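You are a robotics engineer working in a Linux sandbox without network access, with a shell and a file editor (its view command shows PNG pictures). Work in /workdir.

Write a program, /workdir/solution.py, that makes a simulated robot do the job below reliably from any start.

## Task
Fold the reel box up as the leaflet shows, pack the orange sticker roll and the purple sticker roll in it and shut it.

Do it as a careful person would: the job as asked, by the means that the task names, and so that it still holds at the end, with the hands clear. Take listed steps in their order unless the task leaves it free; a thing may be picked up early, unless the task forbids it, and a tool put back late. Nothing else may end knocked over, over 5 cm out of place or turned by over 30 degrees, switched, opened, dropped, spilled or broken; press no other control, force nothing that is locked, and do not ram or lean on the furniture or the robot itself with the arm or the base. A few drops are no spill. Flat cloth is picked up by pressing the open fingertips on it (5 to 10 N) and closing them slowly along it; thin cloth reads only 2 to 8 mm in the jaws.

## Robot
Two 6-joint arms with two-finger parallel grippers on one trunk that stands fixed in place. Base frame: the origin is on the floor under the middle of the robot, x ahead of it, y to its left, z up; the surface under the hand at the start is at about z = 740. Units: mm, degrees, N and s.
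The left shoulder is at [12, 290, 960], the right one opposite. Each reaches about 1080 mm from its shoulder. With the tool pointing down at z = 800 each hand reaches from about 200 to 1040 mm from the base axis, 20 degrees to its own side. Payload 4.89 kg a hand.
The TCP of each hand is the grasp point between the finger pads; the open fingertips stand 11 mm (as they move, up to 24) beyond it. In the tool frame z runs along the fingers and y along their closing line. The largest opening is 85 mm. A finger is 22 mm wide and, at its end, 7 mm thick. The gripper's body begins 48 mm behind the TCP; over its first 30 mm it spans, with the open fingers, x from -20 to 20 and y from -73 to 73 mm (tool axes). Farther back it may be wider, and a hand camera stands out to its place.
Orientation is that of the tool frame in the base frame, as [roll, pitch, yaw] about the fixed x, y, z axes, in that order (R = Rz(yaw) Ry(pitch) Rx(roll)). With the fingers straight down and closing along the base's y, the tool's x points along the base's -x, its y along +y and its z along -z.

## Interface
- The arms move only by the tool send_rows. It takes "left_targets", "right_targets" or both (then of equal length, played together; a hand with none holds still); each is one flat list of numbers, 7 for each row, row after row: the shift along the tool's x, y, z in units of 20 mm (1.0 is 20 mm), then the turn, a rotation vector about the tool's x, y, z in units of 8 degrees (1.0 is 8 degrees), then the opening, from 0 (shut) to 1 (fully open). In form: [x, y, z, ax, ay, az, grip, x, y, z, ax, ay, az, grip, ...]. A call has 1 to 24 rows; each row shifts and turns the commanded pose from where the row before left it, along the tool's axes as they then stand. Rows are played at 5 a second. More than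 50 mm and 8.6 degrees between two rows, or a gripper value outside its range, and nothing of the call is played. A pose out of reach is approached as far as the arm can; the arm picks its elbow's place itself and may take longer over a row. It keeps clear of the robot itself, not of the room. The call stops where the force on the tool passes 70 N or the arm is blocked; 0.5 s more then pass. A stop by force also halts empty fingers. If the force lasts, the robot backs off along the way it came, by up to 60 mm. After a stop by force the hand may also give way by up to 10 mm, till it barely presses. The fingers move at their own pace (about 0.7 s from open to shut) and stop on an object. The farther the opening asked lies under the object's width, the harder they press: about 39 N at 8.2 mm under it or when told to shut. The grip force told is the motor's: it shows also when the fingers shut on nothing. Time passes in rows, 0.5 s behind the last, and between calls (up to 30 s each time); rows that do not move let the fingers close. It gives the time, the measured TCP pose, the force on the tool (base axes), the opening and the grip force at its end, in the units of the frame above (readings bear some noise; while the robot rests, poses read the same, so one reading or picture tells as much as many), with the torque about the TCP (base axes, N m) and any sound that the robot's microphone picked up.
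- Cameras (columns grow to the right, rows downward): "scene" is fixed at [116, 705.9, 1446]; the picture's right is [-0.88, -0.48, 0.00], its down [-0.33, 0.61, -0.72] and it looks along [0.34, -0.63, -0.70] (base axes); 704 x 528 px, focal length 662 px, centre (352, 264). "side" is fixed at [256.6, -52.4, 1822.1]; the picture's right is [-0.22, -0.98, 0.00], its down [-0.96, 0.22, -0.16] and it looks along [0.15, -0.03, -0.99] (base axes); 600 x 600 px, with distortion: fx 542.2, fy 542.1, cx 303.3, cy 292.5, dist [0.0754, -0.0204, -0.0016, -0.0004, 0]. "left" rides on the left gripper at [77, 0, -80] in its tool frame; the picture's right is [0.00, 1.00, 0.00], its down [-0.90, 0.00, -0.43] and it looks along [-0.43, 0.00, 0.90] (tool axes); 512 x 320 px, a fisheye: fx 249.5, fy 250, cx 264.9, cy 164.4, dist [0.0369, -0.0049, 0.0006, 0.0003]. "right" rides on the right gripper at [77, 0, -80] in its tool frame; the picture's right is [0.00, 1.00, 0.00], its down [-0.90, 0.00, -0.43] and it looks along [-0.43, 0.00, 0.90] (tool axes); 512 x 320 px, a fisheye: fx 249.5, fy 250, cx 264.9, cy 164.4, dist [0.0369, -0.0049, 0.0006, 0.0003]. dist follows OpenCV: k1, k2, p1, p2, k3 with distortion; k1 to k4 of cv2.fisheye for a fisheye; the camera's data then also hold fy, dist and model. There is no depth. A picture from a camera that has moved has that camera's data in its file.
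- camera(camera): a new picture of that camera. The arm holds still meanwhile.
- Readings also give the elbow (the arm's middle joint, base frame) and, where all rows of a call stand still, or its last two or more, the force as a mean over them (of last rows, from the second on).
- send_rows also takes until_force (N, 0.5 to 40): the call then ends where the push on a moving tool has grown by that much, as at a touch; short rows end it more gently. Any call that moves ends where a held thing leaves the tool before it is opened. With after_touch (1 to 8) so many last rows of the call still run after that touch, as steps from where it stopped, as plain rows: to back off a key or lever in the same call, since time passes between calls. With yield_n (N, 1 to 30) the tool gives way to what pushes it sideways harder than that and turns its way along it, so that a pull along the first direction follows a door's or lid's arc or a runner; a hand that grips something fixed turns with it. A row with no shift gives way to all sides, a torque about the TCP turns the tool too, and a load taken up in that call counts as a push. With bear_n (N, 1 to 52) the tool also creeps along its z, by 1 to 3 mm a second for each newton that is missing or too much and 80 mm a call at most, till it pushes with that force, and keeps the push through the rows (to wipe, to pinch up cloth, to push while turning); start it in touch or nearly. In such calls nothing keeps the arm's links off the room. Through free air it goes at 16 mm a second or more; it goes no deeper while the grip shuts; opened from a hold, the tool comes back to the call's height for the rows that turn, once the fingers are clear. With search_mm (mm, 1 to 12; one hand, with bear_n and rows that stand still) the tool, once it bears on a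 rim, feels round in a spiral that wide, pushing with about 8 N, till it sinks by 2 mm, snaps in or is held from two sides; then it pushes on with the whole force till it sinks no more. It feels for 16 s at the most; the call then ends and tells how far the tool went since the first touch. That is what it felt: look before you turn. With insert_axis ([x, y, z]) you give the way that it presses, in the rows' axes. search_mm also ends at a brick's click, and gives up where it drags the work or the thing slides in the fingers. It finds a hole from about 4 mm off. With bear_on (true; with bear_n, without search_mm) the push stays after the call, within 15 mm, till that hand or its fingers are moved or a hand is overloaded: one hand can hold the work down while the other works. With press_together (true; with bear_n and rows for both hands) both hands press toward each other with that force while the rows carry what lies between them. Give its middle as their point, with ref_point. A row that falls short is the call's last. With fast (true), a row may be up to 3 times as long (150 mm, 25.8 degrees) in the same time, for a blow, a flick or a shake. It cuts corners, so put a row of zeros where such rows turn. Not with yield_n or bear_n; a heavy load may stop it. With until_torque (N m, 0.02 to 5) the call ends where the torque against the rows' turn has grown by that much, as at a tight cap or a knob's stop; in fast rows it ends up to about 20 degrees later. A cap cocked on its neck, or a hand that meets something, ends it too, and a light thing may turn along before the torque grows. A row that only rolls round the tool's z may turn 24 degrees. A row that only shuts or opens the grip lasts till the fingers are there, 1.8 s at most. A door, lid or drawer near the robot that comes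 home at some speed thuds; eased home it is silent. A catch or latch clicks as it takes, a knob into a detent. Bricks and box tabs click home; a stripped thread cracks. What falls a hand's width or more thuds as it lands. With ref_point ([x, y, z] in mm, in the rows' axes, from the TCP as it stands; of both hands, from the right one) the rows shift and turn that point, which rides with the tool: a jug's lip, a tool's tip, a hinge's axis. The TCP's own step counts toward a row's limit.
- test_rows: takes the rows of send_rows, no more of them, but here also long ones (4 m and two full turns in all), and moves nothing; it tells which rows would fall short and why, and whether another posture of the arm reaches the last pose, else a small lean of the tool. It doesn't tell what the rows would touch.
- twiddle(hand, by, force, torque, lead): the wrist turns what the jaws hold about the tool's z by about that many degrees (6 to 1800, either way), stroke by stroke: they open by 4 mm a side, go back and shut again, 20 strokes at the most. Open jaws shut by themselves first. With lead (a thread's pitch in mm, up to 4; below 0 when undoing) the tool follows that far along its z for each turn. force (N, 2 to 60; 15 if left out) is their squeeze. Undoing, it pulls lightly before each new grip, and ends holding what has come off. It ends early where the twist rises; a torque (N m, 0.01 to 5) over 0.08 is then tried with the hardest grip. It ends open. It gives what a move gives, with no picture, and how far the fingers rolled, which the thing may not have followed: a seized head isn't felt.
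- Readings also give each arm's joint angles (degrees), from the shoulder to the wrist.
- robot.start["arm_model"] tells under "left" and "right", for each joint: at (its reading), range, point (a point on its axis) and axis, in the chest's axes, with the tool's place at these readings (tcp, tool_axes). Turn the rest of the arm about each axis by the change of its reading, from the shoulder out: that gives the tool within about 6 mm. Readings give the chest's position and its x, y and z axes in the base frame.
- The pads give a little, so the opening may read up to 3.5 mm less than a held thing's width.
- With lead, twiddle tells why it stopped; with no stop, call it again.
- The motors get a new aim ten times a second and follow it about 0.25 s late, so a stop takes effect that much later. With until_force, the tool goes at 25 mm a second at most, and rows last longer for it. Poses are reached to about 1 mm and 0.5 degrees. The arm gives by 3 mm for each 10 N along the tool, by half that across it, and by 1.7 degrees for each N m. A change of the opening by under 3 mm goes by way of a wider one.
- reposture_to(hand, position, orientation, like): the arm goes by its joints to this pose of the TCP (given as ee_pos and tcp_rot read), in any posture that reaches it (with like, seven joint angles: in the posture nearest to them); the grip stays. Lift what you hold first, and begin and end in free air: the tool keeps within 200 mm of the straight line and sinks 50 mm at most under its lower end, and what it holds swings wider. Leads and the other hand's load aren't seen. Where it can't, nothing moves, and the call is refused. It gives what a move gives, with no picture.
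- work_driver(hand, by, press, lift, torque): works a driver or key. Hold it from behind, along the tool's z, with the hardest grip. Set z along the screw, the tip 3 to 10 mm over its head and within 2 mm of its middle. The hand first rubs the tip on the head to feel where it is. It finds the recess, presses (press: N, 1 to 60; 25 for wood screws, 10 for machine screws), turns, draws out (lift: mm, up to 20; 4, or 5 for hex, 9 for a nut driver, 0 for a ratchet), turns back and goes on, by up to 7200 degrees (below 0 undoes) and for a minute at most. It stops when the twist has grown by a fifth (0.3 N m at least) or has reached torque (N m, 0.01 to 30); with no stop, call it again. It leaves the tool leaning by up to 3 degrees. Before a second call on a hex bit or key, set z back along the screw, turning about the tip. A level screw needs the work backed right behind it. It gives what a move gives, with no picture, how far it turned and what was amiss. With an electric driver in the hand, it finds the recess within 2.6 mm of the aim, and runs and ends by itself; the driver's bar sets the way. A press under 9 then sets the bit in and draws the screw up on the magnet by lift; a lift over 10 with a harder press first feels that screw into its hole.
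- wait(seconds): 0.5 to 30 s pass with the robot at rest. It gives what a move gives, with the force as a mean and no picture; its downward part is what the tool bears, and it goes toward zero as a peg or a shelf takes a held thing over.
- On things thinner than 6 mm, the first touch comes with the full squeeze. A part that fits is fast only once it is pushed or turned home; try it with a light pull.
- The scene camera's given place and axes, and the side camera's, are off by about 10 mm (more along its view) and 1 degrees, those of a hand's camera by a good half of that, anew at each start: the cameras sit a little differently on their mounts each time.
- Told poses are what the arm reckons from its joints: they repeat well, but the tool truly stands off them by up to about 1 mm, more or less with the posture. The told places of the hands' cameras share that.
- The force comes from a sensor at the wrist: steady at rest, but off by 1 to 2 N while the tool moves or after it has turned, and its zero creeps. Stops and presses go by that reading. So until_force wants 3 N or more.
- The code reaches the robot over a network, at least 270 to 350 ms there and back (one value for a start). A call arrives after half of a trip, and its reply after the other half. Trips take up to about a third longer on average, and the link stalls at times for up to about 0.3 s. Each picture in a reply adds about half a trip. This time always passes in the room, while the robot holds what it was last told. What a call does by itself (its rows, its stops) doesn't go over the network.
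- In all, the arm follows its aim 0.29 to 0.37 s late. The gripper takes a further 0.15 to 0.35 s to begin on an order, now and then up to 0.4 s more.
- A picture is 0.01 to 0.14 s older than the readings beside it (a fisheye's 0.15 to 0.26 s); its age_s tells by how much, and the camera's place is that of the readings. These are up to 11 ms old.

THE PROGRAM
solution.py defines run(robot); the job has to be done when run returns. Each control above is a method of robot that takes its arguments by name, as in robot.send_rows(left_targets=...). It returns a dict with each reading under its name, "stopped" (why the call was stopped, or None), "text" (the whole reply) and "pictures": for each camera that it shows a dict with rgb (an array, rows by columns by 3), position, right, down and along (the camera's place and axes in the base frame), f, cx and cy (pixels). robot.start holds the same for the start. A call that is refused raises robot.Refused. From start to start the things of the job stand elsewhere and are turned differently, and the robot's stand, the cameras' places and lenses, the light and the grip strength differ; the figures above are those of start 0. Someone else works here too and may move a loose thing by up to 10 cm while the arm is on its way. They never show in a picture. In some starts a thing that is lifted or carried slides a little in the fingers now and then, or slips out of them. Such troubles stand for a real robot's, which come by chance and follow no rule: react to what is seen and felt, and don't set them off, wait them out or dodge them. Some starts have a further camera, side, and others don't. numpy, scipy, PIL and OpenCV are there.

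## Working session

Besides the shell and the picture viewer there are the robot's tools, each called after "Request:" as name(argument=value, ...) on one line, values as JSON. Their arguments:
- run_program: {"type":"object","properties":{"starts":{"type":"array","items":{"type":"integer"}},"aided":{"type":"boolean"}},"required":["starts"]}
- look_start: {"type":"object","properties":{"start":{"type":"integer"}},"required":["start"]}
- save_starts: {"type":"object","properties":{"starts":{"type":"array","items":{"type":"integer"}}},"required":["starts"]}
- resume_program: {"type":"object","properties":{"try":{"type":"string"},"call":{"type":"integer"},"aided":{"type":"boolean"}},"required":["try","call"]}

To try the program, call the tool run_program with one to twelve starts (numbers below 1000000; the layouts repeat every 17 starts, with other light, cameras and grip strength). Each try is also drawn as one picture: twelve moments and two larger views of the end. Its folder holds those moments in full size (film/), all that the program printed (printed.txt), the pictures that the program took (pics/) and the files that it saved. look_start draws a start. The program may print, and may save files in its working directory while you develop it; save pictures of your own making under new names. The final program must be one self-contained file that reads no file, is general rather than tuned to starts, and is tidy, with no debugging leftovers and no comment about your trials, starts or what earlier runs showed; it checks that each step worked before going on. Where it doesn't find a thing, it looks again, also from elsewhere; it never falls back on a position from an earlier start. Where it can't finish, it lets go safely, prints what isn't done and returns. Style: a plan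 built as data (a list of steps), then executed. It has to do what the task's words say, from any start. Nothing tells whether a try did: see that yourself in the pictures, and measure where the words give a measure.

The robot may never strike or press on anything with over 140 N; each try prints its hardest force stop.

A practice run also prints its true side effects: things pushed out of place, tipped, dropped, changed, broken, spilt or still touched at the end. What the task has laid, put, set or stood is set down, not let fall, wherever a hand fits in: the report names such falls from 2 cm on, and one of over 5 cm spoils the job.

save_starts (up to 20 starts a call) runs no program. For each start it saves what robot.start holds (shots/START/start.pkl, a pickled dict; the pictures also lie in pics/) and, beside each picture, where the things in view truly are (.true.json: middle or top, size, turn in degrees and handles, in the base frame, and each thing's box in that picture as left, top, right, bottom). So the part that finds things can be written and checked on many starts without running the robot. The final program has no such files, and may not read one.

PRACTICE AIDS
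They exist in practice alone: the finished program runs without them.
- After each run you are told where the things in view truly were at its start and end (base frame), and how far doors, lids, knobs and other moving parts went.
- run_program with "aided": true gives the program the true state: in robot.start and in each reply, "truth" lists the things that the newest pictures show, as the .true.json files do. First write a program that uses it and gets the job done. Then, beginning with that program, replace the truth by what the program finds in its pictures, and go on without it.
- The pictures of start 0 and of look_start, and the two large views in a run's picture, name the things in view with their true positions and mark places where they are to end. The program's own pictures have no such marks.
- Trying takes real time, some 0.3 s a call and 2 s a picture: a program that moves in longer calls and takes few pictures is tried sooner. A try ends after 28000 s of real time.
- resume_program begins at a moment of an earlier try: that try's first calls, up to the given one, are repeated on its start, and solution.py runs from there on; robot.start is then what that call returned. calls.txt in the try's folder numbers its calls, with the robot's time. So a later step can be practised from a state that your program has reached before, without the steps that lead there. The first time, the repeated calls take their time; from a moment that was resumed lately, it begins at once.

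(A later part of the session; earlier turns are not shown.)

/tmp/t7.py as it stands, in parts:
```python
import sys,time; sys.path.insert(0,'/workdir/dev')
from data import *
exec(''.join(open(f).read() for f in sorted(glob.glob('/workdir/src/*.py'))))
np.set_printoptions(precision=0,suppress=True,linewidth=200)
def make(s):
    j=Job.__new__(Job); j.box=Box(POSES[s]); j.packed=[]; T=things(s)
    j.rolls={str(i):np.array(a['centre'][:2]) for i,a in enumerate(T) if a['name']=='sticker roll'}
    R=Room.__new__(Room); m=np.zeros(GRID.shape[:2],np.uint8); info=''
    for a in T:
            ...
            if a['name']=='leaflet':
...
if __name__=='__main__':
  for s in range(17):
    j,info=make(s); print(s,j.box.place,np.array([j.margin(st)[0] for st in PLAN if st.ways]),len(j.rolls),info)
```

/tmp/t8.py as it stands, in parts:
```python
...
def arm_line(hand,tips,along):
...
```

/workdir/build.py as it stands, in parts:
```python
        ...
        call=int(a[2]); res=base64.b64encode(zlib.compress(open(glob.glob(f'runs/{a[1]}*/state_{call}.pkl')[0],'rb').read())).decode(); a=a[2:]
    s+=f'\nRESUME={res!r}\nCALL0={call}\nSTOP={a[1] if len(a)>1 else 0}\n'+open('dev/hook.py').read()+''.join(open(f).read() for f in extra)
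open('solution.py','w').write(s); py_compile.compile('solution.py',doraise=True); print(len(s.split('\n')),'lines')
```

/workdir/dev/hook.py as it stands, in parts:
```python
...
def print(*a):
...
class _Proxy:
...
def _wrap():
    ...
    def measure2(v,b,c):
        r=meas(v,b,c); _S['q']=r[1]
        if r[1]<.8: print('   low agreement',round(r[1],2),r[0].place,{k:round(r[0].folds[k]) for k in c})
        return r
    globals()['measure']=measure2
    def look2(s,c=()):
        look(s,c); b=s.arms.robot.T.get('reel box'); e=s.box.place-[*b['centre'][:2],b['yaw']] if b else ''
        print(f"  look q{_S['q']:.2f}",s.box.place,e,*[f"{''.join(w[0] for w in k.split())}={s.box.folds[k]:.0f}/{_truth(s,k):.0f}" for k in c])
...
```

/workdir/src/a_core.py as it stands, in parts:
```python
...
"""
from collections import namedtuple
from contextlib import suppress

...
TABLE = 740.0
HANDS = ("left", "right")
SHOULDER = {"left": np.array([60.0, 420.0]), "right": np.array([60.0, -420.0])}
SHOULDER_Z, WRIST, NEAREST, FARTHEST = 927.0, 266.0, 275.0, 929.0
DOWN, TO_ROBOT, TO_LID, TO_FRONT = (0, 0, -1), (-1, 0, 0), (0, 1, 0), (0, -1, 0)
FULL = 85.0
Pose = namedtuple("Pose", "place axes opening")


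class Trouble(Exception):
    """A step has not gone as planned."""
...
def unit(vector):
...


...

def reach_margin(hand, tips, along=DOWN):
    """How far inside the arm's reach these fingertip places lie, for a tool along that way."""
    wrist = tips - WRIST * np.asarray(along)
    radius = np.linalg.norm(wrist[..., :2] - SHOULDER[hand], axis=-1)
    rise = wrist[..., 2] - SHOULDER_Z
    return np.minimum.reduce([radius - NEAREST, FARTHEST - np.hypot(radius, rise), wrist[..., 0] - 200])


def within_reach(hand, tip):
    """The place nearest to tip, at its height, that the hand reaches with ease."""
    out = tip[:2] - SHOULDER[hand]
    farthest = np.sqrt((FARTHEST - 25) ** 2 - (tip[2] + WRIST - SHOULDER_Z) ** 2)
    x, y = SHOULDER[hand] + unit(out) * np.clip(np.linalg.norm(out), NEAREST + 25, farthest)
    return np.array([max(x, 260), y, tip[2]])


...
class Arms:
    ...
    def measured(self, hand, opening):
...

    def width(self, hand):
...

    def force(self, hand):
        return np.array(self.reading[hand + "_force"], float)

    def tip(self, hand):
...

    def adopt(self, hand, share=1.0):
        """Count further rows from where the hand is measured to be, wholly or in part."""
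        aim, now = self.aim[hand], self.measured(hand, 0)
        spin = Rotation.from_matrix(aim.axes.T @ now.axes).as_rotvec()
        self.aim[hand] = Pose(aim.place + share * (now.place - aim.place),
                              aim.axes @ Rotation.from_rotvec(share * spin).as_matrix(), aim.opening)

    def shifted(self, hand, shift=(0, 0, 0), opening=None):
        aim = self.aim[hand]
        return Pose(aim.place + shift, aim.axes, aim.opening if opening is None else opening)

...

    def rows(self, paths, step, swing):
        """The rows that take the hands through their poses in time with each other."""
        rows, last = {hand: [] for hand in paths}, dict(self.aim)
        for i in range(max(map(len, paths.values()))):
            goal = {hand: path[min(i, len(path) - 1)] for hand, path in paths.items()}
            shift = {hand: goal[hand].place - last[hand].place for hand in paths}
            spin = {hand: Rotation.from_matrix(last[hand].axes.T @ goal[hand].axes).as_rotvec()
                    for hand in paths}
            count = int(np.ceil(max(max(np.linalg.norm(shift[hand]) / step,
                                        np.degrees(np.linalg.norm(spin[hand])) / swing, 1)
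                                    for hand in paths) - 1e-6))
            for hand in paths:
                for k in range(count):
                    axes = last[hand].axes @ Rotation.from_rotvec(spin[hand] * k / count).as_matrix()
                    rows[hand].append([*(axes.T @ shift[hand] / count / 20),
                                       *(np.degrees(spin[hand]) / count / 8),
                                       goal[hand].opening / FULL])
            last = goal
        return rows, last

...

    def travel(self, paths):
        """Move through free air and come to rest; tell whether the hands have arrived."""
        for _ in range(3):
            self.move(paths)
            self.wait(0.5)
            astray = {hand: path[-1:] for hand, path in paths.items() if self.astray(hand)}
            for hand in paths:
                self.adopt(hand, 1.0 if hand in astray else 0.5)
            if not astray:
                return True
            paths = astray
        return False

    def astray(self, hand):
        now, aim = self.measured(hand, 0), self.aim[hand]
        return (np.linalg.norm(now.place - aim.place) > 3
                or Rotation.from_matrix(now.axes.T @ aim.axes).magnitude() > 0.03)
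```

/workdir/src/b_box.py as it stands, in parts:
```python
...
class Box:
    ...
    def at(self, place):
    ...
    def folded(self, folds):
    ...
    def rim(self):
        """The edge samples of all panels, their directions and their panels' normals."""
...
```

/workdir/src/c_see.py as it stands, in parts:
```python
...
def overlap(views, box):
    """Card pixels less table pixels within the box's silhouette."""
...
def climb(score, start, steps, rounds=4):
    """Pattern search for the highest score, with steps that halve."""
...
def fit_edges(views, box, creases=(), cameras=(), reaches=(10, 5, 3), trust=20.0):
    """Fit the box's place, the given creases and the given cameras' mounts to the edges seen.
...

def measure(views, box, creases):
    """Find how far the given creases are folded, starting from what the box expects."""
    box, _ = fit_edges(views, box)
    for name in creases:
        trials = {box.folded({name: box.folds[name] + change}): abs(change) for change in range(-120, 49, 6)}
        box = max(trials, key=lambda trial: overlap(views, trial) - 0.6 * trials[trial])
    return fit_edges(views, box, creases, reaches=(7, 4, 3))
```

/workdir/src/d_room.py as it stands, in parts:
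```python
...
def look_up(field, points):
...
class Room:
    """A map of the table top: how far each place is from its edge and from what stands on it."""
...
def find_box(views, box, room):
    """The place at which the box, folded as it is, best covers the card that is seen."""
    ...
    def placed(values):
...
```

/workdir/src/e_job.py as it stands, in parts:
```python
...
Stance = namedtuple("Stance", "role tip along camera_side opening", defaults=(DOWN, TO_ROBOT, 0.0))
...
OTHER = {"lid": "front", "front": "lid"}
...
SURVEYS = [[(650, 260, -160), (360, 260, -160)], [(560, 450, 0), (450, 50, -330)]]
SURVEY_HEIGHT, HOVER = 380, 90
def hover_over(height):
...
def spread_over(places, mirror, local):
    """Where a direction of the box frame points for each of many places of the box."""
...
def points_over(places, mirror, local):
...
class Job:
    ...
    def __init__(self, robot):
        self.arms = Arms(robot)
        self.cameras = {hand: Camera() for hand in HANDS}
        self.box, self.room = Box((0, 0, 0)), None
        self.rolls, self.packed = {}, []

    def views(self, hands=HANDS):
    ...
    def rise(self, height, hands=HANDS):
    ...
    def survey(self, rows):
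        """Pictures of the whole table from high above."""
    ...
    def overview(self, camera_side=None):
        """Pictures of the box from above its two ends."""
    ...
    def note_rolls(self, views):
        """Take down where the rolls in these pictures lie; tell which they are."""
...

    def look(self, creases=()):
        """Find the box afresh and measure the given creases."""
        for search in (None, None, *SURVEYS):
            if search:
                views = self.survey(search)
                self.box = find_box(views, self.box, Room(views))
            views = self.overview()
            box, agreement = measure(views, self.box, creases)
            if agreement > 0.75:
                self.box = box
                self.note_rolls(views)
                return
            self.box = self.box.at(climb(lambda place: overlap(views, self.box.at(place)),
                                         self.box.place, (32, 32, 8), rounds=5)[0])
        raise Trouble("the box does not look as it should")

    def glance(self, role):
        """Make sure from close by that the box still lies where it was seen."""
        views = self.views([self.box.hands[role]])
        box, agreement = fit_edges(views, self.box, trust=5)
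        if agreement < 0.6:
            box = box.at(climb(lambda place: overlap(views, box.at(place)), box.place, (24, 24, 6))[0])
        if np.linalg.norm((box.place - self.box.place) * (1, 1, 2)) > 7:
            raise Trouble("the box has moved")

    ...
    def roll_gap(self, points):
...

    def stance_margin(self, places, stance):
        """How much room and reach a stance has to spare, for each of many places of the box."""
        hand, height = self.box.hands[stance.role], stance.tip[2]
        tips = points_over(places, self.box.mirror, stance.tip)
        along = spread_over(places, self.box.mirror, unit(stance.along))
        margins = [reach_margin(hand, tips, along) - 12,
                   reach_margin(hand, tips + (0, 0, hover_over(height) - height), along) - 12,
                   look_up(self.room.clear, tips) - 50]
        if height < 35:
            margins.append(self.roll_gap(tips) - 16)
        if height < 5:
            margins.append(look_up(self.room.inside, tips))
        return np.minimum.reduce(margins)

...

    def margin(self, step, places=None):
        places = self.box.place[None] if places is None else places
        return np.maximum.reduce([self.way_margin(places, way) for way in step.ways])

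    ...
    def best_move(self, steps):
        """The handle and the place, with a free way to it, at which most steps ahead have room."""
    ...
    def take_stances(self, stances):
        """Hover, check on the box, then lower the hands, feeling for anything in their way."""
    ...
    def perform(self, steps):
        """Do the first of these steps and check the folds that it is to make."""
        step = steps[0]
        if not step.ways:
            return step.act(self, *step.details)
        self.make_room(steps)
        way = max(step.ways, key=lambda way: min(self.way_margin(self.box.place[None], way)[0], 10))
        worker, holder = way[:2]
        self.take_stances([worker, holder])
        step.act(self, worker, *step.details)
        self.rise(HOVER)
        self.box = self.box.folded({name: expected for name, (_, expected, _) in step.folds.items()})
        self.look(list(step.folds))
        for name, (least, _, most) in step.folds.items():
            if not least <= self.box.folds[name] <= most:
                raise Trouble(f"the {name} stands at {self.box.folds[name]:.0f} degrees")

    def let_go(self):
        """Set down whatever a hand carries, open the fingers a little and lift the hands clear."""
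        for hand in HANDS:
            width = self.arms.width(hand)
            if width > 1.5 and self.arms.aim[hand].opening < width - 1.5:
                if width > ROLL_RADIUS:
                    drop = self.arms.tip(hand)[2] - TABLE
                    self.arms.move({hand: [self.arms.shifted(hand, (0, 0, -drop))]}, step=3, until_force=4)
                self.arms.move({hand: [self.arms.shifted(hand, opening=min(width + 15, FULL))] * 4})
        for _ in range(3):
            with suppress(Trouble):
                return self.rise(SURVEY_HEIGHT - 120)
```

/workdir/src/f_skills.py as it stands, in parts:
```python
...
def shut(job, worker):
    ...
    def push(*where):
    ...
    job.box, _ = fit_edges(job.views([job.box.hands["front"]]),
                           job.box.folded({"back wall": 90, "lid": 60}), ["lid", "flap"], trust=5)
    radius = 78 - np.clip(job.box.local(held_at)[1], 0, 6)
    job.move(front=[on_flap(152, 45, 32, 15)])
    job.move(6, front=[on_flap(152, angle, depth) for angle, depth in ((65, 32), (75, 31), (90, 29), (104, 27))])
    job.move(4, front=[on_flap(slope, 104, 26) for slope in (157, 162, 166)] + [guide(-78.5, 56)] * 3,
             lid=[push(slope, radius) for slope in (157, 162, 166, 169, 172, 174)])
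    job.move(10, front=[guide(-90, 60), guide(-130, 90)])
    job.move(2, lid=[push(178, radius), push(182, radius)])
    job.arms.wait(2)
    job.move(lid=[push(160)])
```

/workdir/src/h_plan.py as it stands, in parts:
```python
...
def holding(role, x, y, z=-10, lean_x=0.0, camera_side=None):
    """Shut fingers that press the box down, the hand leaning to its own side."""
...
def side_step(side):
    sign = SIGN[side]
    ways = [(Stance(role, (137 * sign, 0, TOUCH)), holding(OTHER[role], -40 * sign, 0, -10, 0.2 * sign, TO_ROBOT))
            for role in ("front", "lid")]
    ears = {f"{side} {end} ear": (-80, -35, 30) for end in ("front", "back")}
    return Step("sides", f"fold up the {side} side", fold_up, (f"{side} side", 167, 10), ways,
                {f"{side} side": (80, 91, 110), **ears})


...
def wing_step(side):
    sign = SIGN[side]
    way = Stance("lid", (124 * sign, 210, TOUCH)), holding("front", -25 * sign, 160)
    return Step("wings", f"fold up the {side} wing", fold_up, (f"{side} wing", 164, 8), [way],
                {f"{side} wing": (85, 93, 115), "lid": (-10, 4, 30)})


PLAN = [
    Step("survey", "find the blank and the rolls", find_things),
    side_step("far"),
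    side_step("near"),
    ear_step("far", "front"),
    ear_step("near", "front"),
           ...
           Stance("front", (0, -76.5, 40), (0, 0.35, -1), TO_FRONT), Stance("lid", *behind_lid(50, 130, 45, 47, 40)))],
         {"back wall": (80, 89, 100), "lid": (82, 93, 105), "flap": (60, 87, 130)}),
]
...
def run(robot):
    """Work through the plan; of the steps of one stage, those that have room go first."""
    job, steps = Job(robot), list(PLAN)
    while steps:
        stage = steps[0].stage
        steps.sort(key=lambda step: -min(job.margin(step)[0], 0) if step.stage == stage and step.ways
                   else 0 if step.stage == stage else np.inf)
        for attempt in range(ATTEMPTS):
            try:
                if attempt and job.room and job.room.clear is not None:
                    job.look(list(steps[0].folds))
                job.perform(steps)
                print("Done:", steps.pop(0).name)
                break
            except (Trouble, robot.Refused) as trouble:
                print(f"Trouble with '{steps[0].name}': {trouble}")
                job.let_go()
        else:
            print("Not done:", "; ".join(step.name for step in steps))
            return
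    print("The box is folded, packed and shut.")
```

View /workdir/runs/045_start5/film.png

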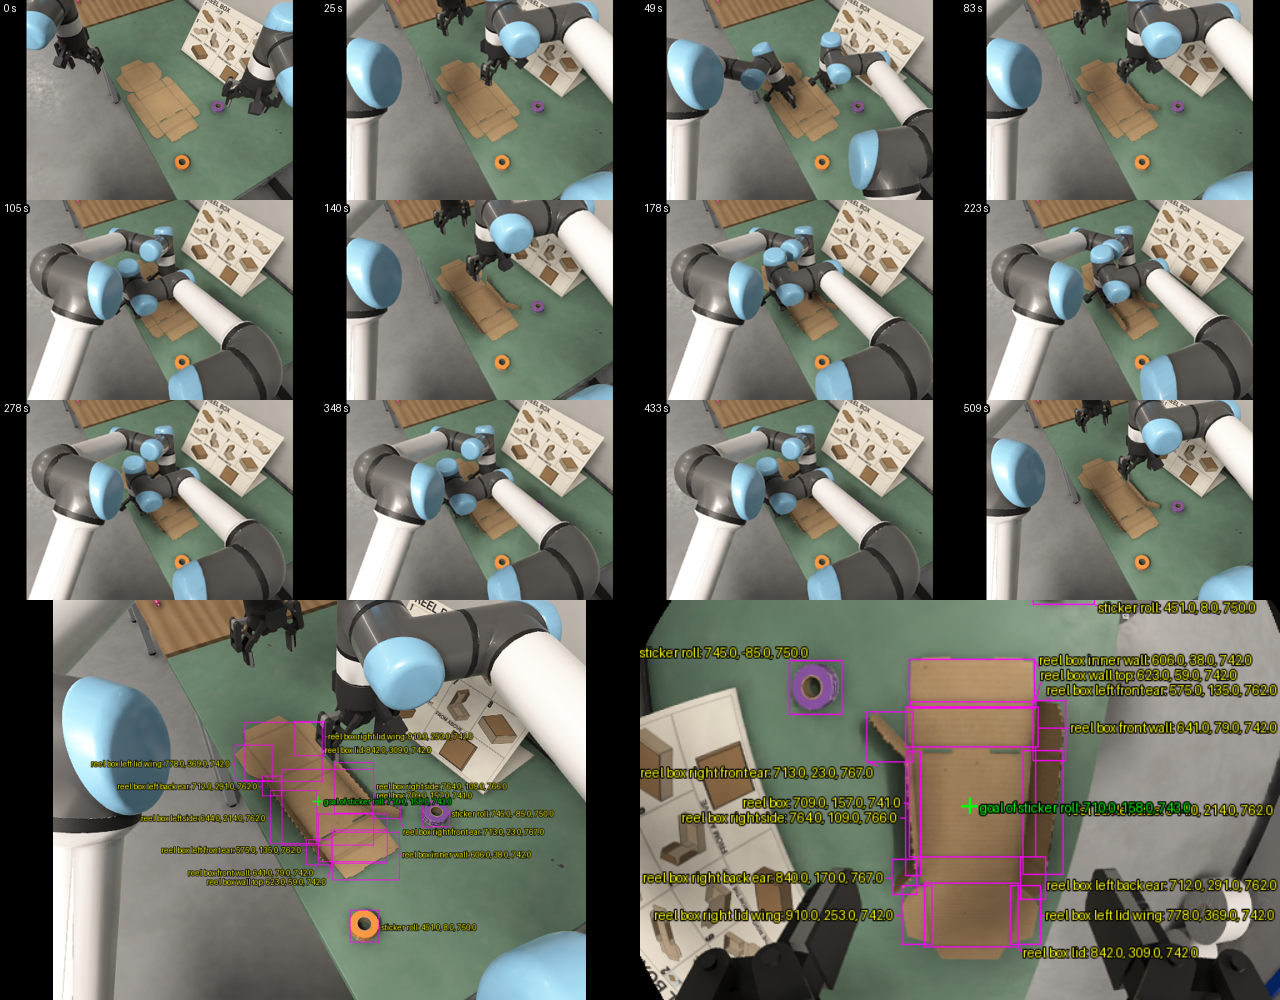

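```bash
cd /workdir && python3 - <<'EOF'
s=open('src/a_core.py').read()
s=s.replace('''SHOULDER_Z, WRIST, NEAREST, FARTHEST = 927.0, 266.0, 275.0, 929.0
''','''SHOULDER_Z, UPPER_ARM, FOREARM, WRIST = 927.0, 457.0, 503.0, 266.0
NEAREST, FARTHEST = 275.0, 929.0
''')
s=s.replace('''def within_reach(''','''def arm_line(hand, tips, along):
    """Points along the hand and the forearm, for each of many fingertip places."""
    wrist = tips - WRIST * along
    span = wrist - (*SHOULDER[hand], SHOULDER_Z)
    length = np.linalg.norm(span, axis=1, keepdims=True)
    out = span / length
    up = (0, 0, 1) - out * out[:, 2:]
    cos = np.minimum((FOREARM ** 2 - UPPER_ARM ** 2 + length ** 2) / (2 * length * FOREARM), 1)
    to_elbow = up / np.linalg.norm(up, axis=1, keepdims=True) * np.sqrt(1 - cos ** 2) - out * cos
    return np.array([wrist + along * 60] + [wrist + to_elbow * k for k in range(0, 301, 60)])


def within_reach(''')
a=s.index('    def rows(self'); b=s.index('    def travel(')
s=s[:a]+'''    def stations(self, paths, step, swing):
        """The hands' poses, row by row, on their way through the paths in time with each other."""
        stations, last = [], self.aim
        for i in range(max(map(len, paths.values()))):
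            goal = {hand: path[min(i, len(path) - 1)] for hand, path in paths.items()}
            sizes = [np.linalg.norm(np.reshape(change(last[hand], goal[hand]), (2, 3)), axis=1) / (step, swing)
                     for hand in paths]
            count = max(int(np.ceil(np.max(sizes) - 1e-6)), 1)
            stations += [{hand: between(last[hand], goal[hand], k / count) for hand in paths}
                         for k in range(1, count + 1)]
            last = goal
        return stations

    def move(self, paths, step=40, swing=8, **options):
        """Play the paths; tell whether a touch that was asked for has ended them."""
        stations = self.stations(paths, step, swing)
        while stations:
            batch, targets = stations[:24], {}
            for hand in paths:
                poses = [self.aim[hand]] + [station[hand] for station in batch]
                targets[hand + "_targets"] = [
                    float(value) for start, end in zip(poses, poses[1:])
                    for value in (*change(start, end) / ROW_UNITS, end.opening / FULL)]
            self.reading = self.robot.send_rows(**targets, **options)
            self.clicks += self.reading["text"].count("click")
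            why = self.reading["stopped"]
            if not why:
                self.aim.update(batch[-1])
                stations = stations[24:]
                continue
            row = re.search(r"row (\\d+)", why)
            done = min(int(row[1]), len(batch)) - 1 if row else 0
            reached = {**self.aim, **batch[done]}
            self.aim = {hand: self.measured(hand, reached[hand].opening) for hand in HANDS}
            if "left the tool" in why and any(hand + " hand" in why and reached[hand].opening > 10 for hand in paths):
                stations = self.stations({hand: [station[hand] for station in stations[done:]] for hand in paths},
                                         step, swing)
            elif "as was asked" in why:
                return True
            else:
                raise Trouble(why)
        return False

'''+s[b:]
a=s.index('        aim, now = self.aim[hand], self.measured(hand, 0)\n        spin'); b=s.index('    def shifted(')
s=s[:a]+'''        self.aim[hand] = between(self.aim[hand], self.measured(hand, self.aim[hand].opening), share)

'''+s[b:]
a=s.index('    def astray(self')
s=s[:a]+'''    def astray(self, hand):
        miss = change(self.aim[hand], self.measured(hand, 0))
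        return np.linalg.norm(miss[:3]) > 3 or np.linalg.norm(miss[3:]) > 1.7
'''
s=s.replace('''def reach_margin(''','''def change(start, end):
    """The shift and the turn from one pose to another, in the axes of the first."""
    return np.concatenate([(end.place - start.place) @ start.axes,
                           Rotation.from_matrix(start.axes.T @ end.axes).as_rotvec(degrees=True)])


def between(start, end, share):
    spin = Rotation.from_rotvec(share * change(start, end)[3:], degrees=True).as_matrix()
    return Pose(start.place + share * (end.place - start.place), start.axes @ spin, end.opening)


def reach_margin(''')
s=s.replace("FULL = 85.0\n","FULL = 85.0\nROW_UNITS = np.array([20, 20, 20, 8, 8, 8])\n").replace("from collections import namedtuple\n","import re\nfrom collections import Counter, namedtuple\n")
s=s.replace('''    def force(self, hand):''','''    def holds(self, hand):
        return self.width(hand) > 1.5 and self.reading[hand + "_grasp_force"] > 5

    def force(self, hand):''')
open('src/a_core.py','w').write(s)

s=open('src/c_see.py').read()
a=s.index('def measure(')
s=s[:a]+'''def measure(views, box, creases):
    """Find how far the given creases are folded, starting from what the box expects."""
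    box, _ = fit_edges(views, box)
    for name in [*creases, *creases[:-1]]:
        trials = {box.folded({name: box.folds[name] + change}): abs(change) for change in range(-120, 61, 6)}
        box = max(trials, key=lambda trial: overlap(views, trial) - 0.6 * trials[trial]
                  - 300 * max(TABLE - trial.rim()[0][:, 2].min(), 0))
    return fit_edges(views, box, creases, reaches=(7, 4, 3))
'''
s=s.replace("box.folds[name] + change}): abs(change) for change in","box.folds[name] + angle}): abs(angle) for angle in")
open('src/c_see.py','w').write(s)

s=open('src/e_job.py').read()
s=s.replace('''        self.rolls, self.packed = {}, []
''','''        self.rolls, self.packed, self.tried = {}, [], Counter()
''')
a=s.index('    def look(self'); b=s.index('    def glance(')
s=s[:a]+'''    def look(self, expected=None):
        """Find the box afresh; measure the creases for which a new angle is expected."""
        expected = expected or {}
        for search in (None, None, *SURVEYS):
            if search:
                views = self.survey(search)
                self.box = find_box(views, self.box, Room(views))
            views = self.overview()
            box, agreement = measure(views, self.box.folded(expected), list(expected))
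            if agreement < 0.93 and expected:
                box, agreement = max((box, agreement), measure(views, self.box, list(expected)),
                                     key=lambda fit: fit[1])
            if agreement > 0.75:
                self.box = box
                self.note_rolls(views)
                return
            self.box = self.box.at(climb(lambda place: overlap(views, box.at(place)),
                                         self.box.place, (32, 32, 8), rounds=5)[0])
        raise Trouble("the box does not look as it should")

'''+s[b:]
a=s.index('    def stance_margin('); b=s.index('    def margin(')
s=s[:a]+'''    def placed(self, places, stance):
        """A stance's hand, and its fingertip and direction for each of many places of the box."""
        return (self.box.hands[stance.role], points_over(places, self.box.mirror, stance.tip),
                spread_over(places, self.box.mirror, unit(stance.along)))

    def stance_margin(self, places, stance):
        """How much room and reach a stance has to spare, for each of many places of the box."""
        (hand, tips, along), height = self.placed(places, stance), stance.tip[2]
        margins = [reach_margin(hand, tips, along) - 12,
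                   reach_margin(hand, tips + (0, 0, hover_over(height) - height), along) - 12,
                   look_up(self.room.clear, tips) - 50]
        if height < 35:
            margins.append(self.roll_gap(tips) - 16)
        if height < 5:
            margins.append(look_up(self.room.inside, tips))
        return np.minimum.reduce(margins)

    def way_margin(self, places, way):
        """The least margin of a way's stances and of the gap between the two arms."""
        holder = arm_line(*self.placed(places, way[1]))
        gaps = [np.linalg.norm(arm_line(*self.placed(places, stance))[:, None] - holder, axis=-1).min(axis=(0, 1))
                for stance in (way[0], *way[2:])]
        return np.minimum.reduce([self.stance_margin(places, stance) for stance in way] + [np.min(gaps, axis=0) - 112])

'''+s[b:]
a=s.index('        way = max(step.ways'); b=s.index('        for name, (least')
s=s[:a]+'''        way = max(step.ways, key=lambda way: min(self.way_margin(self.box.place[None], way)[0], 25)
                  - 10 * self.tried[way])
        self.tried[way] += 1
        self.take_stances(way[:2])
        step.act(self, way[0], *step.details)
        self.rise(HOVER)
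        self.look({name: expected for name, (_, expected, _) in step.folds.items()})
'''+s[b:]
s=s.replace("if width > 1.5 and self.arms.aim[hand].opening < width - 1.5:","if self.arms.holds(hand):")
open('src/e_job.py','w').write(s)

s=open('src/h_plan.py').read()
s=s.replace('''holding(OTHER[role], -40 * sign, 0, -10, 0.2 * sign, TO_ROBOT))
            for role''','''holding(OTHER[role], -40 * sign, 0, -10, 0.2 * sign, TO_ROBOT),
             Stance(role, (45 * sign, 0, 36))) for role''')
s=s.replace('''holding("front", -25 * sign, 160)
''','''holding("front", -25 * sign, 160),
           Stance("lid", (50 * sign, 210, 36)))
''').replace('way = Stance("lid", (124','way = (Stance("lid", (124')
s=s.replace('"flap": (60, 87, 130)','"flap": (0, 87, 180)')
s=s.replace("job.look(list(steps[0].folds))","job.look({name: job.box.folds[name] for name in steps[0].folds})")
open('src/h_plan.py','w').write(s)
s=open('src/f_skills.py').read()
s=s.replace("push(182, radius)","push(181.3, radius)")
open('src/f_skills.py','w').write(s)
s=open('dev/hook.py').read()
s=s.replace("def look2(s,c=()):","def look2(s,c={}):").replace("if r[1]<.8: print","if r[1]<.9: print")
open('dev/hook.py','w').write(s)
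EOF
sed -i 's/for s in range(17):/for s in range(17):\n    t=time.time()/; s/len(j.rolls),info)/)/' /tmp/t7.py; cat >> /tmp/t7.py <<'EOF'
    if s in (4,5,10):
        j.box=j.box.folded({'far side':94}); h,p=j.best_move(PLAN[2:]); print('   ',h.role,p,time.time()-t,np.array([j.margin(st,p[None])[0] for st in PLAN if st.ways]))
EOF
python3 /tmp/t7.py; grep -h "stopped in" runs/0*/log.txt | sed 's/.*stopped in row [0-9]*//' | cut -c1-110 | sort | uniq -c
```

```text
0 [329.  63. -16.] [ 27. -14.  28. -37.  48.  29.  67.  10.  50.  61.  -5.  53. -45.  78.  23.  70.]
1 [403. 109.   8.] [ 50.  50.  14.  14.  70.  14.  70.  70. 101.  28.  79.  55. -62.   9.  18.  15.]
2 [644. 143.  30.] [ 50.  50. -16. 128.  73.  73.  73. 149. 101.  31. 109.  55.  55.  73.  28.  86.]
3 [506. 256.   5.] [ 50.  50.  86.  80.  79.  30.  79. 152. 101.  50. 148.  55.  20.  38.  36. 199.]
4 [730. 169. -62.] [  18.   50.  -33.  -33.   15.  134.   71.  134.  101.   91.   91.  -64.  -31.  -62. -152. -192.]
    lid [670. 129. -32.] 1.5656211376190186 [ 48.  50.  54.  80.  61.  61.  61. 103.  84.  27. 198.  32.  28.  16.  40.  19.]
5 [696. 158. -41.] [ 32.  50.  36.  71.  53. 105. 104. 105.  68.  73. 159.  -2.  -8. -24. -25. -62.]
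    lid [666. 138. -31.] 2.100482225418091 [ 50.  50.  23.  63.  87.  93.  93. 100.  62.  77. 200.  34.  25.  13.  40.  25.]
6 [ 727.   91. -169.] [ 43.  29. 106. 122. -13.  24.  64. 135. 101. 116. 116.  11.  15. 116.   4. 118.]
7 [437.  64.   9.] [ 50.  50.  51.  51.  91.  64.  91.  91. 101.  62. 131.  55.  -8.  41.  21.  32.]
8 [511. 233. -12.] [ 50.  50. 119.  89.  99.  68.  99. 141. 101.  73. 196.  55.  54.  45.  37. 253.]
9 [406. 164.  23.] [  50.   50.  -56.  -56.   77.  -16.   77.   77.   65.   31.   31.   26. -101.  -65.  -60.  -62.]
10 [392. 135.  26.] [  50.   50.  -86.  -86.   68.    4.   68.   68.   66.   27.   27.    6.  -88. -101. -114. -116.]
    lid [402. 115. -18.] 2.385422945022583 [ 50.  50.  30.  34.  33.  45.  76.  84.  68.  49.  78.  13.  12. 100.  27. 100.]
11 [397. 118. -10.] [ -4.  50.  63.  41.   8.  56.  21.  74.  83.  36. 100.  12. -27. 105.  26. 136.]
12 [433. 136. -18.] [  2.  50.  52.  65. -28.  41.  25. 115.  88.  10. 115.  43.  37. 107.  29. 133.]
13 [349. 150. -12.] [ 29.   3.  66. -10.  88.  39.  88.  28.  70.  59.  59.  55. -71.  76.  27. 103.]
14 [409. 242. -14.] [ 24.   8.  58.  46.  12.  30.  49.  88.  94.  98.  98.  -5.  -2.  87.  34. 117.]
15 [427. 147.  -8.] [ 50.  50.  88.  74.  63.  52.  78. 104. 101.   9. 122.  55. -10. 124.  28. 162.]
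16 [402. 170. -25.] [  4.   7.  35.  27.  -5.  30.  27.  88.  72. 107.  71. -18.  30.  91.  30.  91.]
      1  (left hand): the force on the tool changed by as much as was asked; the commanded pose now lies on the row's 
     30  (left hand): the force on the tool passed its limit at 70 N (the readings are from after the stop); the comma
      1  (left hand): the force on the tool passed its limit at 78 N (the readings are from after the stop); the comma
      1  (left hand): the force on the tool passed its limit at 96 N (the readings are from after the stop); the comma
     10  (right hand): the force on the tool changed by as much as was asked; the commanded pose now lies on the row's
      6  (right hand): the held thing left the tool; the commanded pose is now the measured one
      8  (right hand): the held thing left the tool; the commanded pose is now the measured one']
```

```bash
cd /workdir && python3 build.py dev
```

```text
1364 lines
```

Request:
run_program(starts=[5,2,10,12], aided=true)

```text
start 5: the program ran to its end; ended at 788 s after 370 calls; force stops 0; side effects: none; picture: runs/046_start5/film.png
truly, at the start (base frame, mm): reel box middle [696.0, 158.0, 741.0], turned -41.0 degrees; sticker roll middle [451.0, 8.0, 750.0], turned 138.0 degrees; reel box inside top [697.0, 159.0, 743.0], turned -41.0 degrees; sticker roll middle [745.0, -85.0, 750.0], turned -108.0 degrees; reel box left back ear middle [689.0, 300.0, 741.0], turned to 0.0 degrees (shut 90.0, open 0.0); reel box left side middle [622.0, 222.0, 741.0], turned to -0.0 degrees (shut 90.0, open 0.0); reel box inner wall middle [593.0, 39.0, 741.0], turned to 0.0 degrees (shut 90.0, open 0.0); reel box wall top middle [611.0, 59.0, 741.0], turned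 to -0.0 degrees (shut 90.0, open 0.0); reel box left lid wing middle [764.0, 370.0, 741.0], turned to 0.0 degrees (shut 90.0, open 0.0); reel box right front ear middle [702.0, 14.0, 741.0], turned to -0.0 degrees (shut 90.0, open 0.0); reel box front wall middle [629.0, 80.0, 741.0], turned to -0.0 degrees (shut 90.0, open 0.0); reel box left front ear middle [553.0, 143.0, 741.0], turned to -0.0 degrees (shut 90.0, open 0.0); reel box back wall middle [764.0, 236.0, 741.0], turned to -0.0 degrees (shut 90.0, open 0.0); reel box lid middle [828.0, 310.0, 741.0], turned to 0.0 degrees (shut 90.0, open 0.0); reel box right side middle [770.0, 94.0, 741.0], turned to -0.0 degrees (shut 90.0, open 0.0)
truly, at the end (base frame, mm): reel box middle [707.0, 89.0, 741.0], turned -28.0 degrees; sticker roll middle [730.0, 75.0, 753.0], turned 111.0 degrees; reel box inside top [708.0, 90.0, 743.0], turned -28.0 degrees; sticker roll middle [673.0, 108.0, 753.0], turned -121.0 degrees; reel box wall top middle [671.0, 22.0, 790.0], turned to 83.0 degrees (shut 90.0, open 0.0); reel box lid flap middle [675.0, 28.0, 769.0], turned to 88.5 degrees (shut 90.0, open 0.0); reel box lid middle [710.0, 94.0, 789.0], turned to 91.4 degrees (shut 90.0, open 0.0); reel box inner wall middle [673.0, 25.0, 767.0], turned to 96.1 degrees (shut 90.0, open 0.0); reel box front wall middle [670.0, 19.0, 766.0], turned to 89.4 degrees (shut 90.0, open 0.0); reel box right front ear middle [711.0, 0.0, 766.0], turned to 89.6 degrees (shut 90.0, open 0.0); reel box left front ear middle [632.0, 42.0, 765.0], turned to 89.6 degrees (shut 90.0, open 0.0); reel box left lid wing middle [648.0, 123.0, 771.0], turned to 93.8 degrees (shut 90.0, open 0.0); reel box right lid wing middle [768.0, 59.0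, 771.0], turned to 95.4 degrees (shut 90.0, open 0.0); reel box left side middle [642.0, 123.0, 766.0], turned to 91.4 degrees (shut 90.0, open 0.0); reel box right side middle [773.0, 54.0, 766.0], turned to 89.2 degrees (shut 90.0, open 0.0); reel box back wall middle [744.0, 159.0, 766.0], turned to 88.8 degrees (shut 90.0, open 0.0)
truly, parts that move: reel box left back ear turns from 90 (shut) to 0 (open) degrees: 0 at the start, -73.2 to 159.6 on the way, 91.3 at the end; reel box left side turns from 90 (shut) to 0 (open) degrees: -0 at the start, -0 to 159.1 on the way, 91.4 at the end; reel box inner wall turns from 90 (shut) to 0 (open) degrees: 0 at the start, 0 to 106.5 on the way, 96.1 at the end; reel box wall top turns from 90 (shut) to 0 (open) degrees: -0 at the start, -0.3 to 97.9 on the way, 83 at the end; reel box left lid wing turns from 90 (shut) to 0 (open) degrees: 0 at the start, 0 to 159 on the way, 93.8 at the end; reel box right front ear turns from 90 (shut) to 0 (open) degrees: -0 at the start, -14.8 to 151.5 on the way, 89.6 at the end; reel box front wall turns from 90 (shut) to 0 (open) degrees: -0 at the start, -0.5 to 91.2 on the way, 89.4 at the end; reel box left front ear turns from 90 (shut) to 0 (open) degrees: -0 at the start, -73.3 to 159.2 on the way, 89.6 at the end
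The box is folded, packed and shut.

start 2: the program ran to its end; ended at 798 s after 371 calls; force stops 0; side effects: none; picture: runs/046_start2/film.png
truly, at the start (base frame, mm): reel box middle [645.0, 143.0, 741.0], turned 30.0 degrees; sticker roll middle [795.0, -82.0, 750.0], turned -159.0 degrees; reel box inside top [644.0, 144.0, 743.0], turned 30.0 degrees; sticker roll middle [866.0, -169.0, 750.0], turned 114.0 degrees; reel box back wall middle [593.0, 232.0, 741.0], turned to -0.0 degrees (shut 90.0, open 0.0); reel box right back ear middle [678.0, 281.0, 741.0], turned to 0.0 degrees (shut 90.0, open 0.0); reel box right side middle [729.0, 192.0, 741.0], turned to -0.0 degrees (shut 90.0, open 0.0); reel box lid middle [544.0, 317.0, 741.0], turned to -0.0 degrees (shut 90.0, open 0.0); reel box right lid wing middle [618.0, 364.0, 741.0], turned to 0.0 degrees (shut 90.0, open 0.0); reel box left back ear middle [508.0, 182.0, 741.0], turned to 0.0 degrees (shut 90.0, open 0.0); reel box left side middle [560.0, 93.0, 741.0], turned to -0.0 degrees (shut 90.0, open 0.0); reel box left lid wing middle [466.0, 275.0, 741.0], turned to 0.0 degrees (shut 90.0, open 0.0); reel box front wall middle [696.0, 53.0, 741.0], turned to -0.0 degrees (shut 90.0, open 0.0); reel box right front ear middle [782.0, 101.0, 741.0], turned to -0.0 degrees (shut 90.0, open 0.0); reel box wall top middle [710.0, 30.0, 741.0], turned to -0.0 degrees (shut 90.0, open 0.0); reel box lid flap middle [497.0, 398.0, 741.0], turned to 0.0 degrees (shut 90.0, open 0.0)
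truly, at the end (base frame, mm): reel box middle [677.0, 121.0, 741.0], turned 14.0 degrees; sticker roll middle [704.0, 128.0, 753.0], turned -145.0 degrees; reel box inside top [676.0, 123.0, 743.0], turned 14.0 degrees; sticker roll middle [640.0, 112.0, 753.0], turned 127.0 degrees; reel box wall top middle [695.0, 47.0, 790.0], turned to 86.5 degrees (shut 90.0, open 0.0); reel box lid middle [675.0, 128.0, 788.0], turned to 93.3 degrees (shut 90.0, open 0.0); reel box lid flap middle [693.0, 55.0, 768.0], turned to 86.3 degrees (shut 90.0, open 0.0); reel box front wall middle [696.0, 44.0, 766.0], turned to 89.4 degrees (shut 90.0, open 0.0); reel box inner wall middle [694.0, 51.0, 766.0], turned to 92.6 degrees (shut 90.0, open 0.0); reel box left front ear middle [651.0, 37.0, 765.0], turned to 89.6 degrees (shut 90.0, open 0.0); reel box right front ear middle [738.0, 58.0, 765.0], turned to 89.6 degrees (shut 90.0, open 0.0); reel box left lid wing middle [609.0, 109.0, 770.0], turned to 94.3 degrees (shut 90.0, open 0.0); reel box right lid wing middle [741.0, 141.0, 770.0], turned to 96.2 degrees (shut 90.0, open 0.0); reel box left side middle [605.0, 103.0, 766.0], turned to 90.6 degrees (shut 90.0, open 0.0); reel box back wall middle [657.0, 199.0, 766.0], turned to 87.4 degrees (shut 90.0, open 0.0); reel box right side middle [748.0, 139.0, 766.0], turned to 91.4 degrees (shut 90.0, open 0.0)
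truly, parts that move: reel box back wall turns from 90 (shut) to 0 (open) degrees: -0 at the start, -0.8 to 90.6 on the way, 87.4 at the end; reel box right back ear turns from 90 (shut) to 0 (open) degrees: 0 at the start, -73.3 to 155.2 on the way, 89.5 at the end; reel box right side turns from 90 (shut) to 0 (open) degrees: -0 at the start, -0 to 159.2 on the way, 91.4 at the end; reel box lid turns from 90 (shut) to 0 (open) degrees: -0 at the start, -0.3 to 93.3 on the way, 93.3 at the end; reel box right lid wing turns from 90 (shut) to 0 (open) degrees: 0 at the start, 0 to 161.7 on the way, 96.2 at the end; reel box left back ear turns from 90 (shut) to 0 (open) degrees: 0 at the start, -72.5 to 157.6 on the way, 89.4 at the end; reel box left side turns from 90 (shut) to 0 (open) degrees: -0 at the start, -0.1 to 158.9 on the way, 90.6 at the end; reel box left lid wing turns from 90 (shut) to 0 (open) degrees: 0 at the start, 0 to 158.7 on the way, 94.3 at the end
The box is folded, packed and shut.

start 10: the program ran to its end; ended at 785 s after 365 calls; force stops 0; side effects: none; picture: runs/046_start10/film.png
truly, at the start (base frame, mm): reel box middle [392.0, 135.0, 741.0], turned 26.0 degrees; sticker roll middle [417.0, -123.0, 750.0], turned 170.0 degrees; reel box inside top [392.0, 137.0, 743.0], turned 26.0 degrees; sticker roll middle [547.0, -74.0, 750.0], turned 77.0 degrees; leaflet middle [744.0, 280.0, 873.0], turned -94.0 degrees; reel box right side middle [480.0, 179.0, 741.0], turned to -0.0 degrees (shut 90.0, open 0.0); reel box right back ear middle [434.0, 271.0, 741.0], turned to 0.0 degrees (shut 90.0, open 0.0); reel box right front ear middle [527.0, 85.0, 741.0], turned to -0.0 degrees (shut 90.0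, open 0.0); reel box right lid wing middle [380.0, 357.0, 741.0], turned to 0.0 degrees (shut 90.0, open 0.0); reel box back wall middle [346.0, 228.0, 741.0], turned to -0.0 degrees (shut 90.0, open 0.0); reel box inner wall middle [463.0, -6.0, 741.0], turned to 0.0 degrees (shut 90.0, open 0.0); reel box wall top middle [451.0, 18.0, 741.0], turned to -0.0 degrees (shut 90.0, open 0.0); reel box front wall middle [438.0, 43.0, 741.0], turned to -0.0 degrees (shut 90.0, open 0.0); reel box lid middle [303.0, 315.0, 741.0], turned to -0.0 degrees (shut 90.0, open 0.0); reel box left front ear middle [351.0, -3.0, 741.0], turned to -0.0 degrees (shut 90.0, open 0.0); reel box left side middle [304.0, 91.0, 741.0], turned to -0.0 degrees (shut 90.0, open 0.0)
truly, at the end (base frame, mm): reel box middle [413.0, 135.0, 741.0], turned -20.0 degrees; sticker roll middle [439.0, 125.0, 753.0], turned 151.0 degrees; reel box inside top [413.0, 137.0, 743.0], turned -20.0 degrees; sticker roll middle [377.0, 148.0, 753.0], turned 56.0 degrees; reel box wall top middle [387.0, 64.0, 790.0], turned to 86.8 degrees (shut 90.0, open 0.0); reel box front wall middle [386.0, 61.0, 766.0], turned to 89.4 degrees (shut 90.0, open 0.0); reel box inner wall middle [388.0, 67.0, 766.0], turned to 92.4 degrees (shut 90.0, open 0.0); reel box lid middle [415.0, 142.0, 787.0], turned to 94.3 degrees (shut 90.0, open 0.0); reel box lid flap middle [390.0, 72.0, 765.0], turned to 85.4 degrees (shut 90.0, open 0.0); reel box left front ear middle [345.0, 79.0, 765.0], turned to 89.6 degrees (shut 90.0, open 0.0); reel box right front ear middle [429.0, 49.0, 765.0], turned to 89.6 degrees (shut 90.0, open 0.0); reel box left lid wing middle [350.0, 163.0, 769.0], turned to 95.0 degrees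 (shut 90.0, open 0.0); reel box back wall middle [440.0, 211.0, 766.0], turned to 87.5 degrees (shut 90.0, open 0.0); reel box right lid wing middle [478.0, 117.0, 769.0], turned to 96.8 degrees (shut 90.0, open 0.0); reel box left side middle [344.0, 160.0, 766.0], turned to 91.5 degrees (shut 90.0, open 0.0); reel box right side middle [482.0, 111.0, 766.0], turned to 91.5 degrees (shut 90.0, open 0.0)
truly, parts that move: reel box right side turns from 90 (shut) to 0 (open) degrees: -0 at the start, -0 to 160.1 on the way, 91.5 at the end; reel box right back ear turns from 90 (shut) to 0 (open) degrees: 0 at the start, -76.3 to 154.8 on the way, 89.5 at the end; reel box right front ear turns from 90 (shut) to 0 (open) degrees: -0 at the start, -76.3 to 159.8 on the way, 89.6 at the end; reel box right lid wing turns from 90 (shut) to 0 (open) degrees: 0 at the start, 0 to 162.6 on the way, 96.8 at the end; reel box back wall turns from 90 (shut) to 0 (open) degrees: -0 at the start, -0.8 to 90.6 on the way, 87.5 at the end; reel box inner wall turns from 90 (shut) to 0 (open) degrees: 0 at the start, 0 to 108.8 on the way, 92.4 at the end; reel box wall top turns from 90 (shut) to 0 (open) degrees: -0 at the start, -0.4 to 98.5 on the way, 86.8 at the end; reel box front wall turns from 90 (shut) to 0 (open) degrees: -0 at the start, -0.1 to 91.1 on the way, 89.4 at the end
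The box is folded, packed and shut.

start 12: the program ran to its end; ended at 798 s after 370 calls; force stops 0; side effects: none; picture: runs/046_start12/film.png
truly, at the start (base frame, mm): reel box middle [433.0, 136.0, 741.0], turned -18.0 degrees; sticker roll middle [263.0, -63.0, 750.0], turned -144.0 degrees; reel box inside top [434.0, 138.0, 743.0], turned -18.0 degrees; sticker roll middle [387.0, -102.0, 750.0], turned 81.0 degrees; leaflet middle [713.0, 0.0, 873.0], turned -88.0 degrees; reel box right front ear middle [493.0, 6.0, 741.0], turned to -0.0 degrees (shut 90.0, open 0.0); reel box right lid wing middle [580.0, 302.0, 741.0], turned to 0.0 degrees (shut 90.0, open 0.0); reel box inner wall middle [384.0, -14.0, 741.0], turned to 0.0 degrees (shut 90.0, open 0.0); reel box lid flap middle [525.0, 416.0, 741.0], turned to 0.0 degrees (shut 90.0, open 0.0); reel box wall top middle [392.0, 12.0, 741.0], turned to -0.0 degrees (shut 90.0, open 0.0); reel box lid middle [496.0, 327.0, 741.0], turned to 0.0 degrees (shut 90.0, open 0.0); reel box front wall middle [401.0, 38.0, 741.0], turned to -0.0 degrees (shut 90.0, open 0.0); reel box right back ear middle [558.0, 203.0, 741.0], turned to 0.0 degrees (shut 90.0, open 0.0); reel box back wall middle [465.0, 234.0, 741.0], turned to -0.0 degrees (shut 90.0, open 0.0); reel box right side middle [526.0, 105.0, 741.0], turned to -0.0 degrees (shut 90.0, open 0.0); reel box left lid wing middle [414.0, 358.0, 741.0], turned to 0.0 degrees (shut 90.0, open 0.0)
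truly, at the end (base frame, mm): reel box middle [445.0, 174.0, 741.0], turned -13.0 degrees; sticker roll middle [473.0, 167.0, 753.0], turned -157.0 degrees; reel box inside top [445.0, 176.0, 743.0], turned -13.0 degrees; sticker roll middle [409.0, 181.0, 753.0], turned 68.0 degrees; reel box wall top middle [427.0, 100.0, 790.0], turned to 84.1 degrees (shut 90.0, open 0.0); reel box lid flap middle [429.0, 108.0, 769.0], turned to 86.8 degrees (shut 90.0, open 0.0); reel box lid middle [446.0, 181.0, 789.0], turned to 92.9 degrees (shut 90.0, open 0.0); reel box inner wall middle [428.0, 104.0, 766.0], turned to 95.0 degrees (shut 90.0, open 0.0); reel box front wall middle [426.0, 97.0, 766.0], turned to 89.4 degrees (shut 90.0, open 0.0); reel box left front ear middle [384.0, 110.0, 765.0], turned to 89.6 degrees (shut 90.0, open 0.0); reel box right front ear middle [470.0, 90.0, 765.0], turned to 89.6 degrees (shut 90.0, open 0.0); reel box right lid wing middle [511.0, 162.0, 771.0], turned to 95.9 degrees (shut 90.0, open 0.0); reel box left lid wing middle [379.0, 194.0, 771.0], turned to 94.8 degrees (shut 90.0, open 0.0); reel box back wall middle [463.0, 252.0, 766.0], turned to 87.5 degrees (shut 90.0, open 0.0); reel box right side middle [516.0, 157.0, 766.0], turned to 91.4 degrees (shut 90.0, open 0.0); reel box left side middle [373.0, 191.0, 766.0], turned to 90.2 degrees (shut 90.0, open 0.0)
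truly, parts that move: reel box right front ear turns from 90 (shut) to 0 (open) degrees: -0 at the start, -72.3 to 157.4 on the way, 89.6 at the end; reel box right lid wing turns from 90 (shut) to 0 (open) degrees: 0 at the start, 0 to 161.5 on the way, 95.9 at the end; reel box inner wall turns from 90 (shut) to 0 (open) degrees: 0 at the start, 0 to 110.2 on the way, 95 at the end; reel box lid flap turns from 90 (shut) to 0 (open) degrees: 0 at the start, 0 to 106.5 on the way, 86.8 at the end; reel box wall top turns from 90 (shut) to 0 (open) degrees: -0 at the start, -0.2 to 98.2 on the way, 84.1 at the end; reel box lid turns from 90 (shut) to 0 (open) degrees: 0 at the start, -0.3 to 92.9 on the way, 92.9 at the end; reel box front wall turns from 90 (shut) to 0 (open) degrees: -0 at the start, -0.5 to 91 on the way, 89.4 at the end; reel box right back ear turns from 90 (shut) to 0 (open) degrees: 0 at the start, -72.2 to 158.5 on the way, 90.9 at the end
The box is folded, packed and shut.
```

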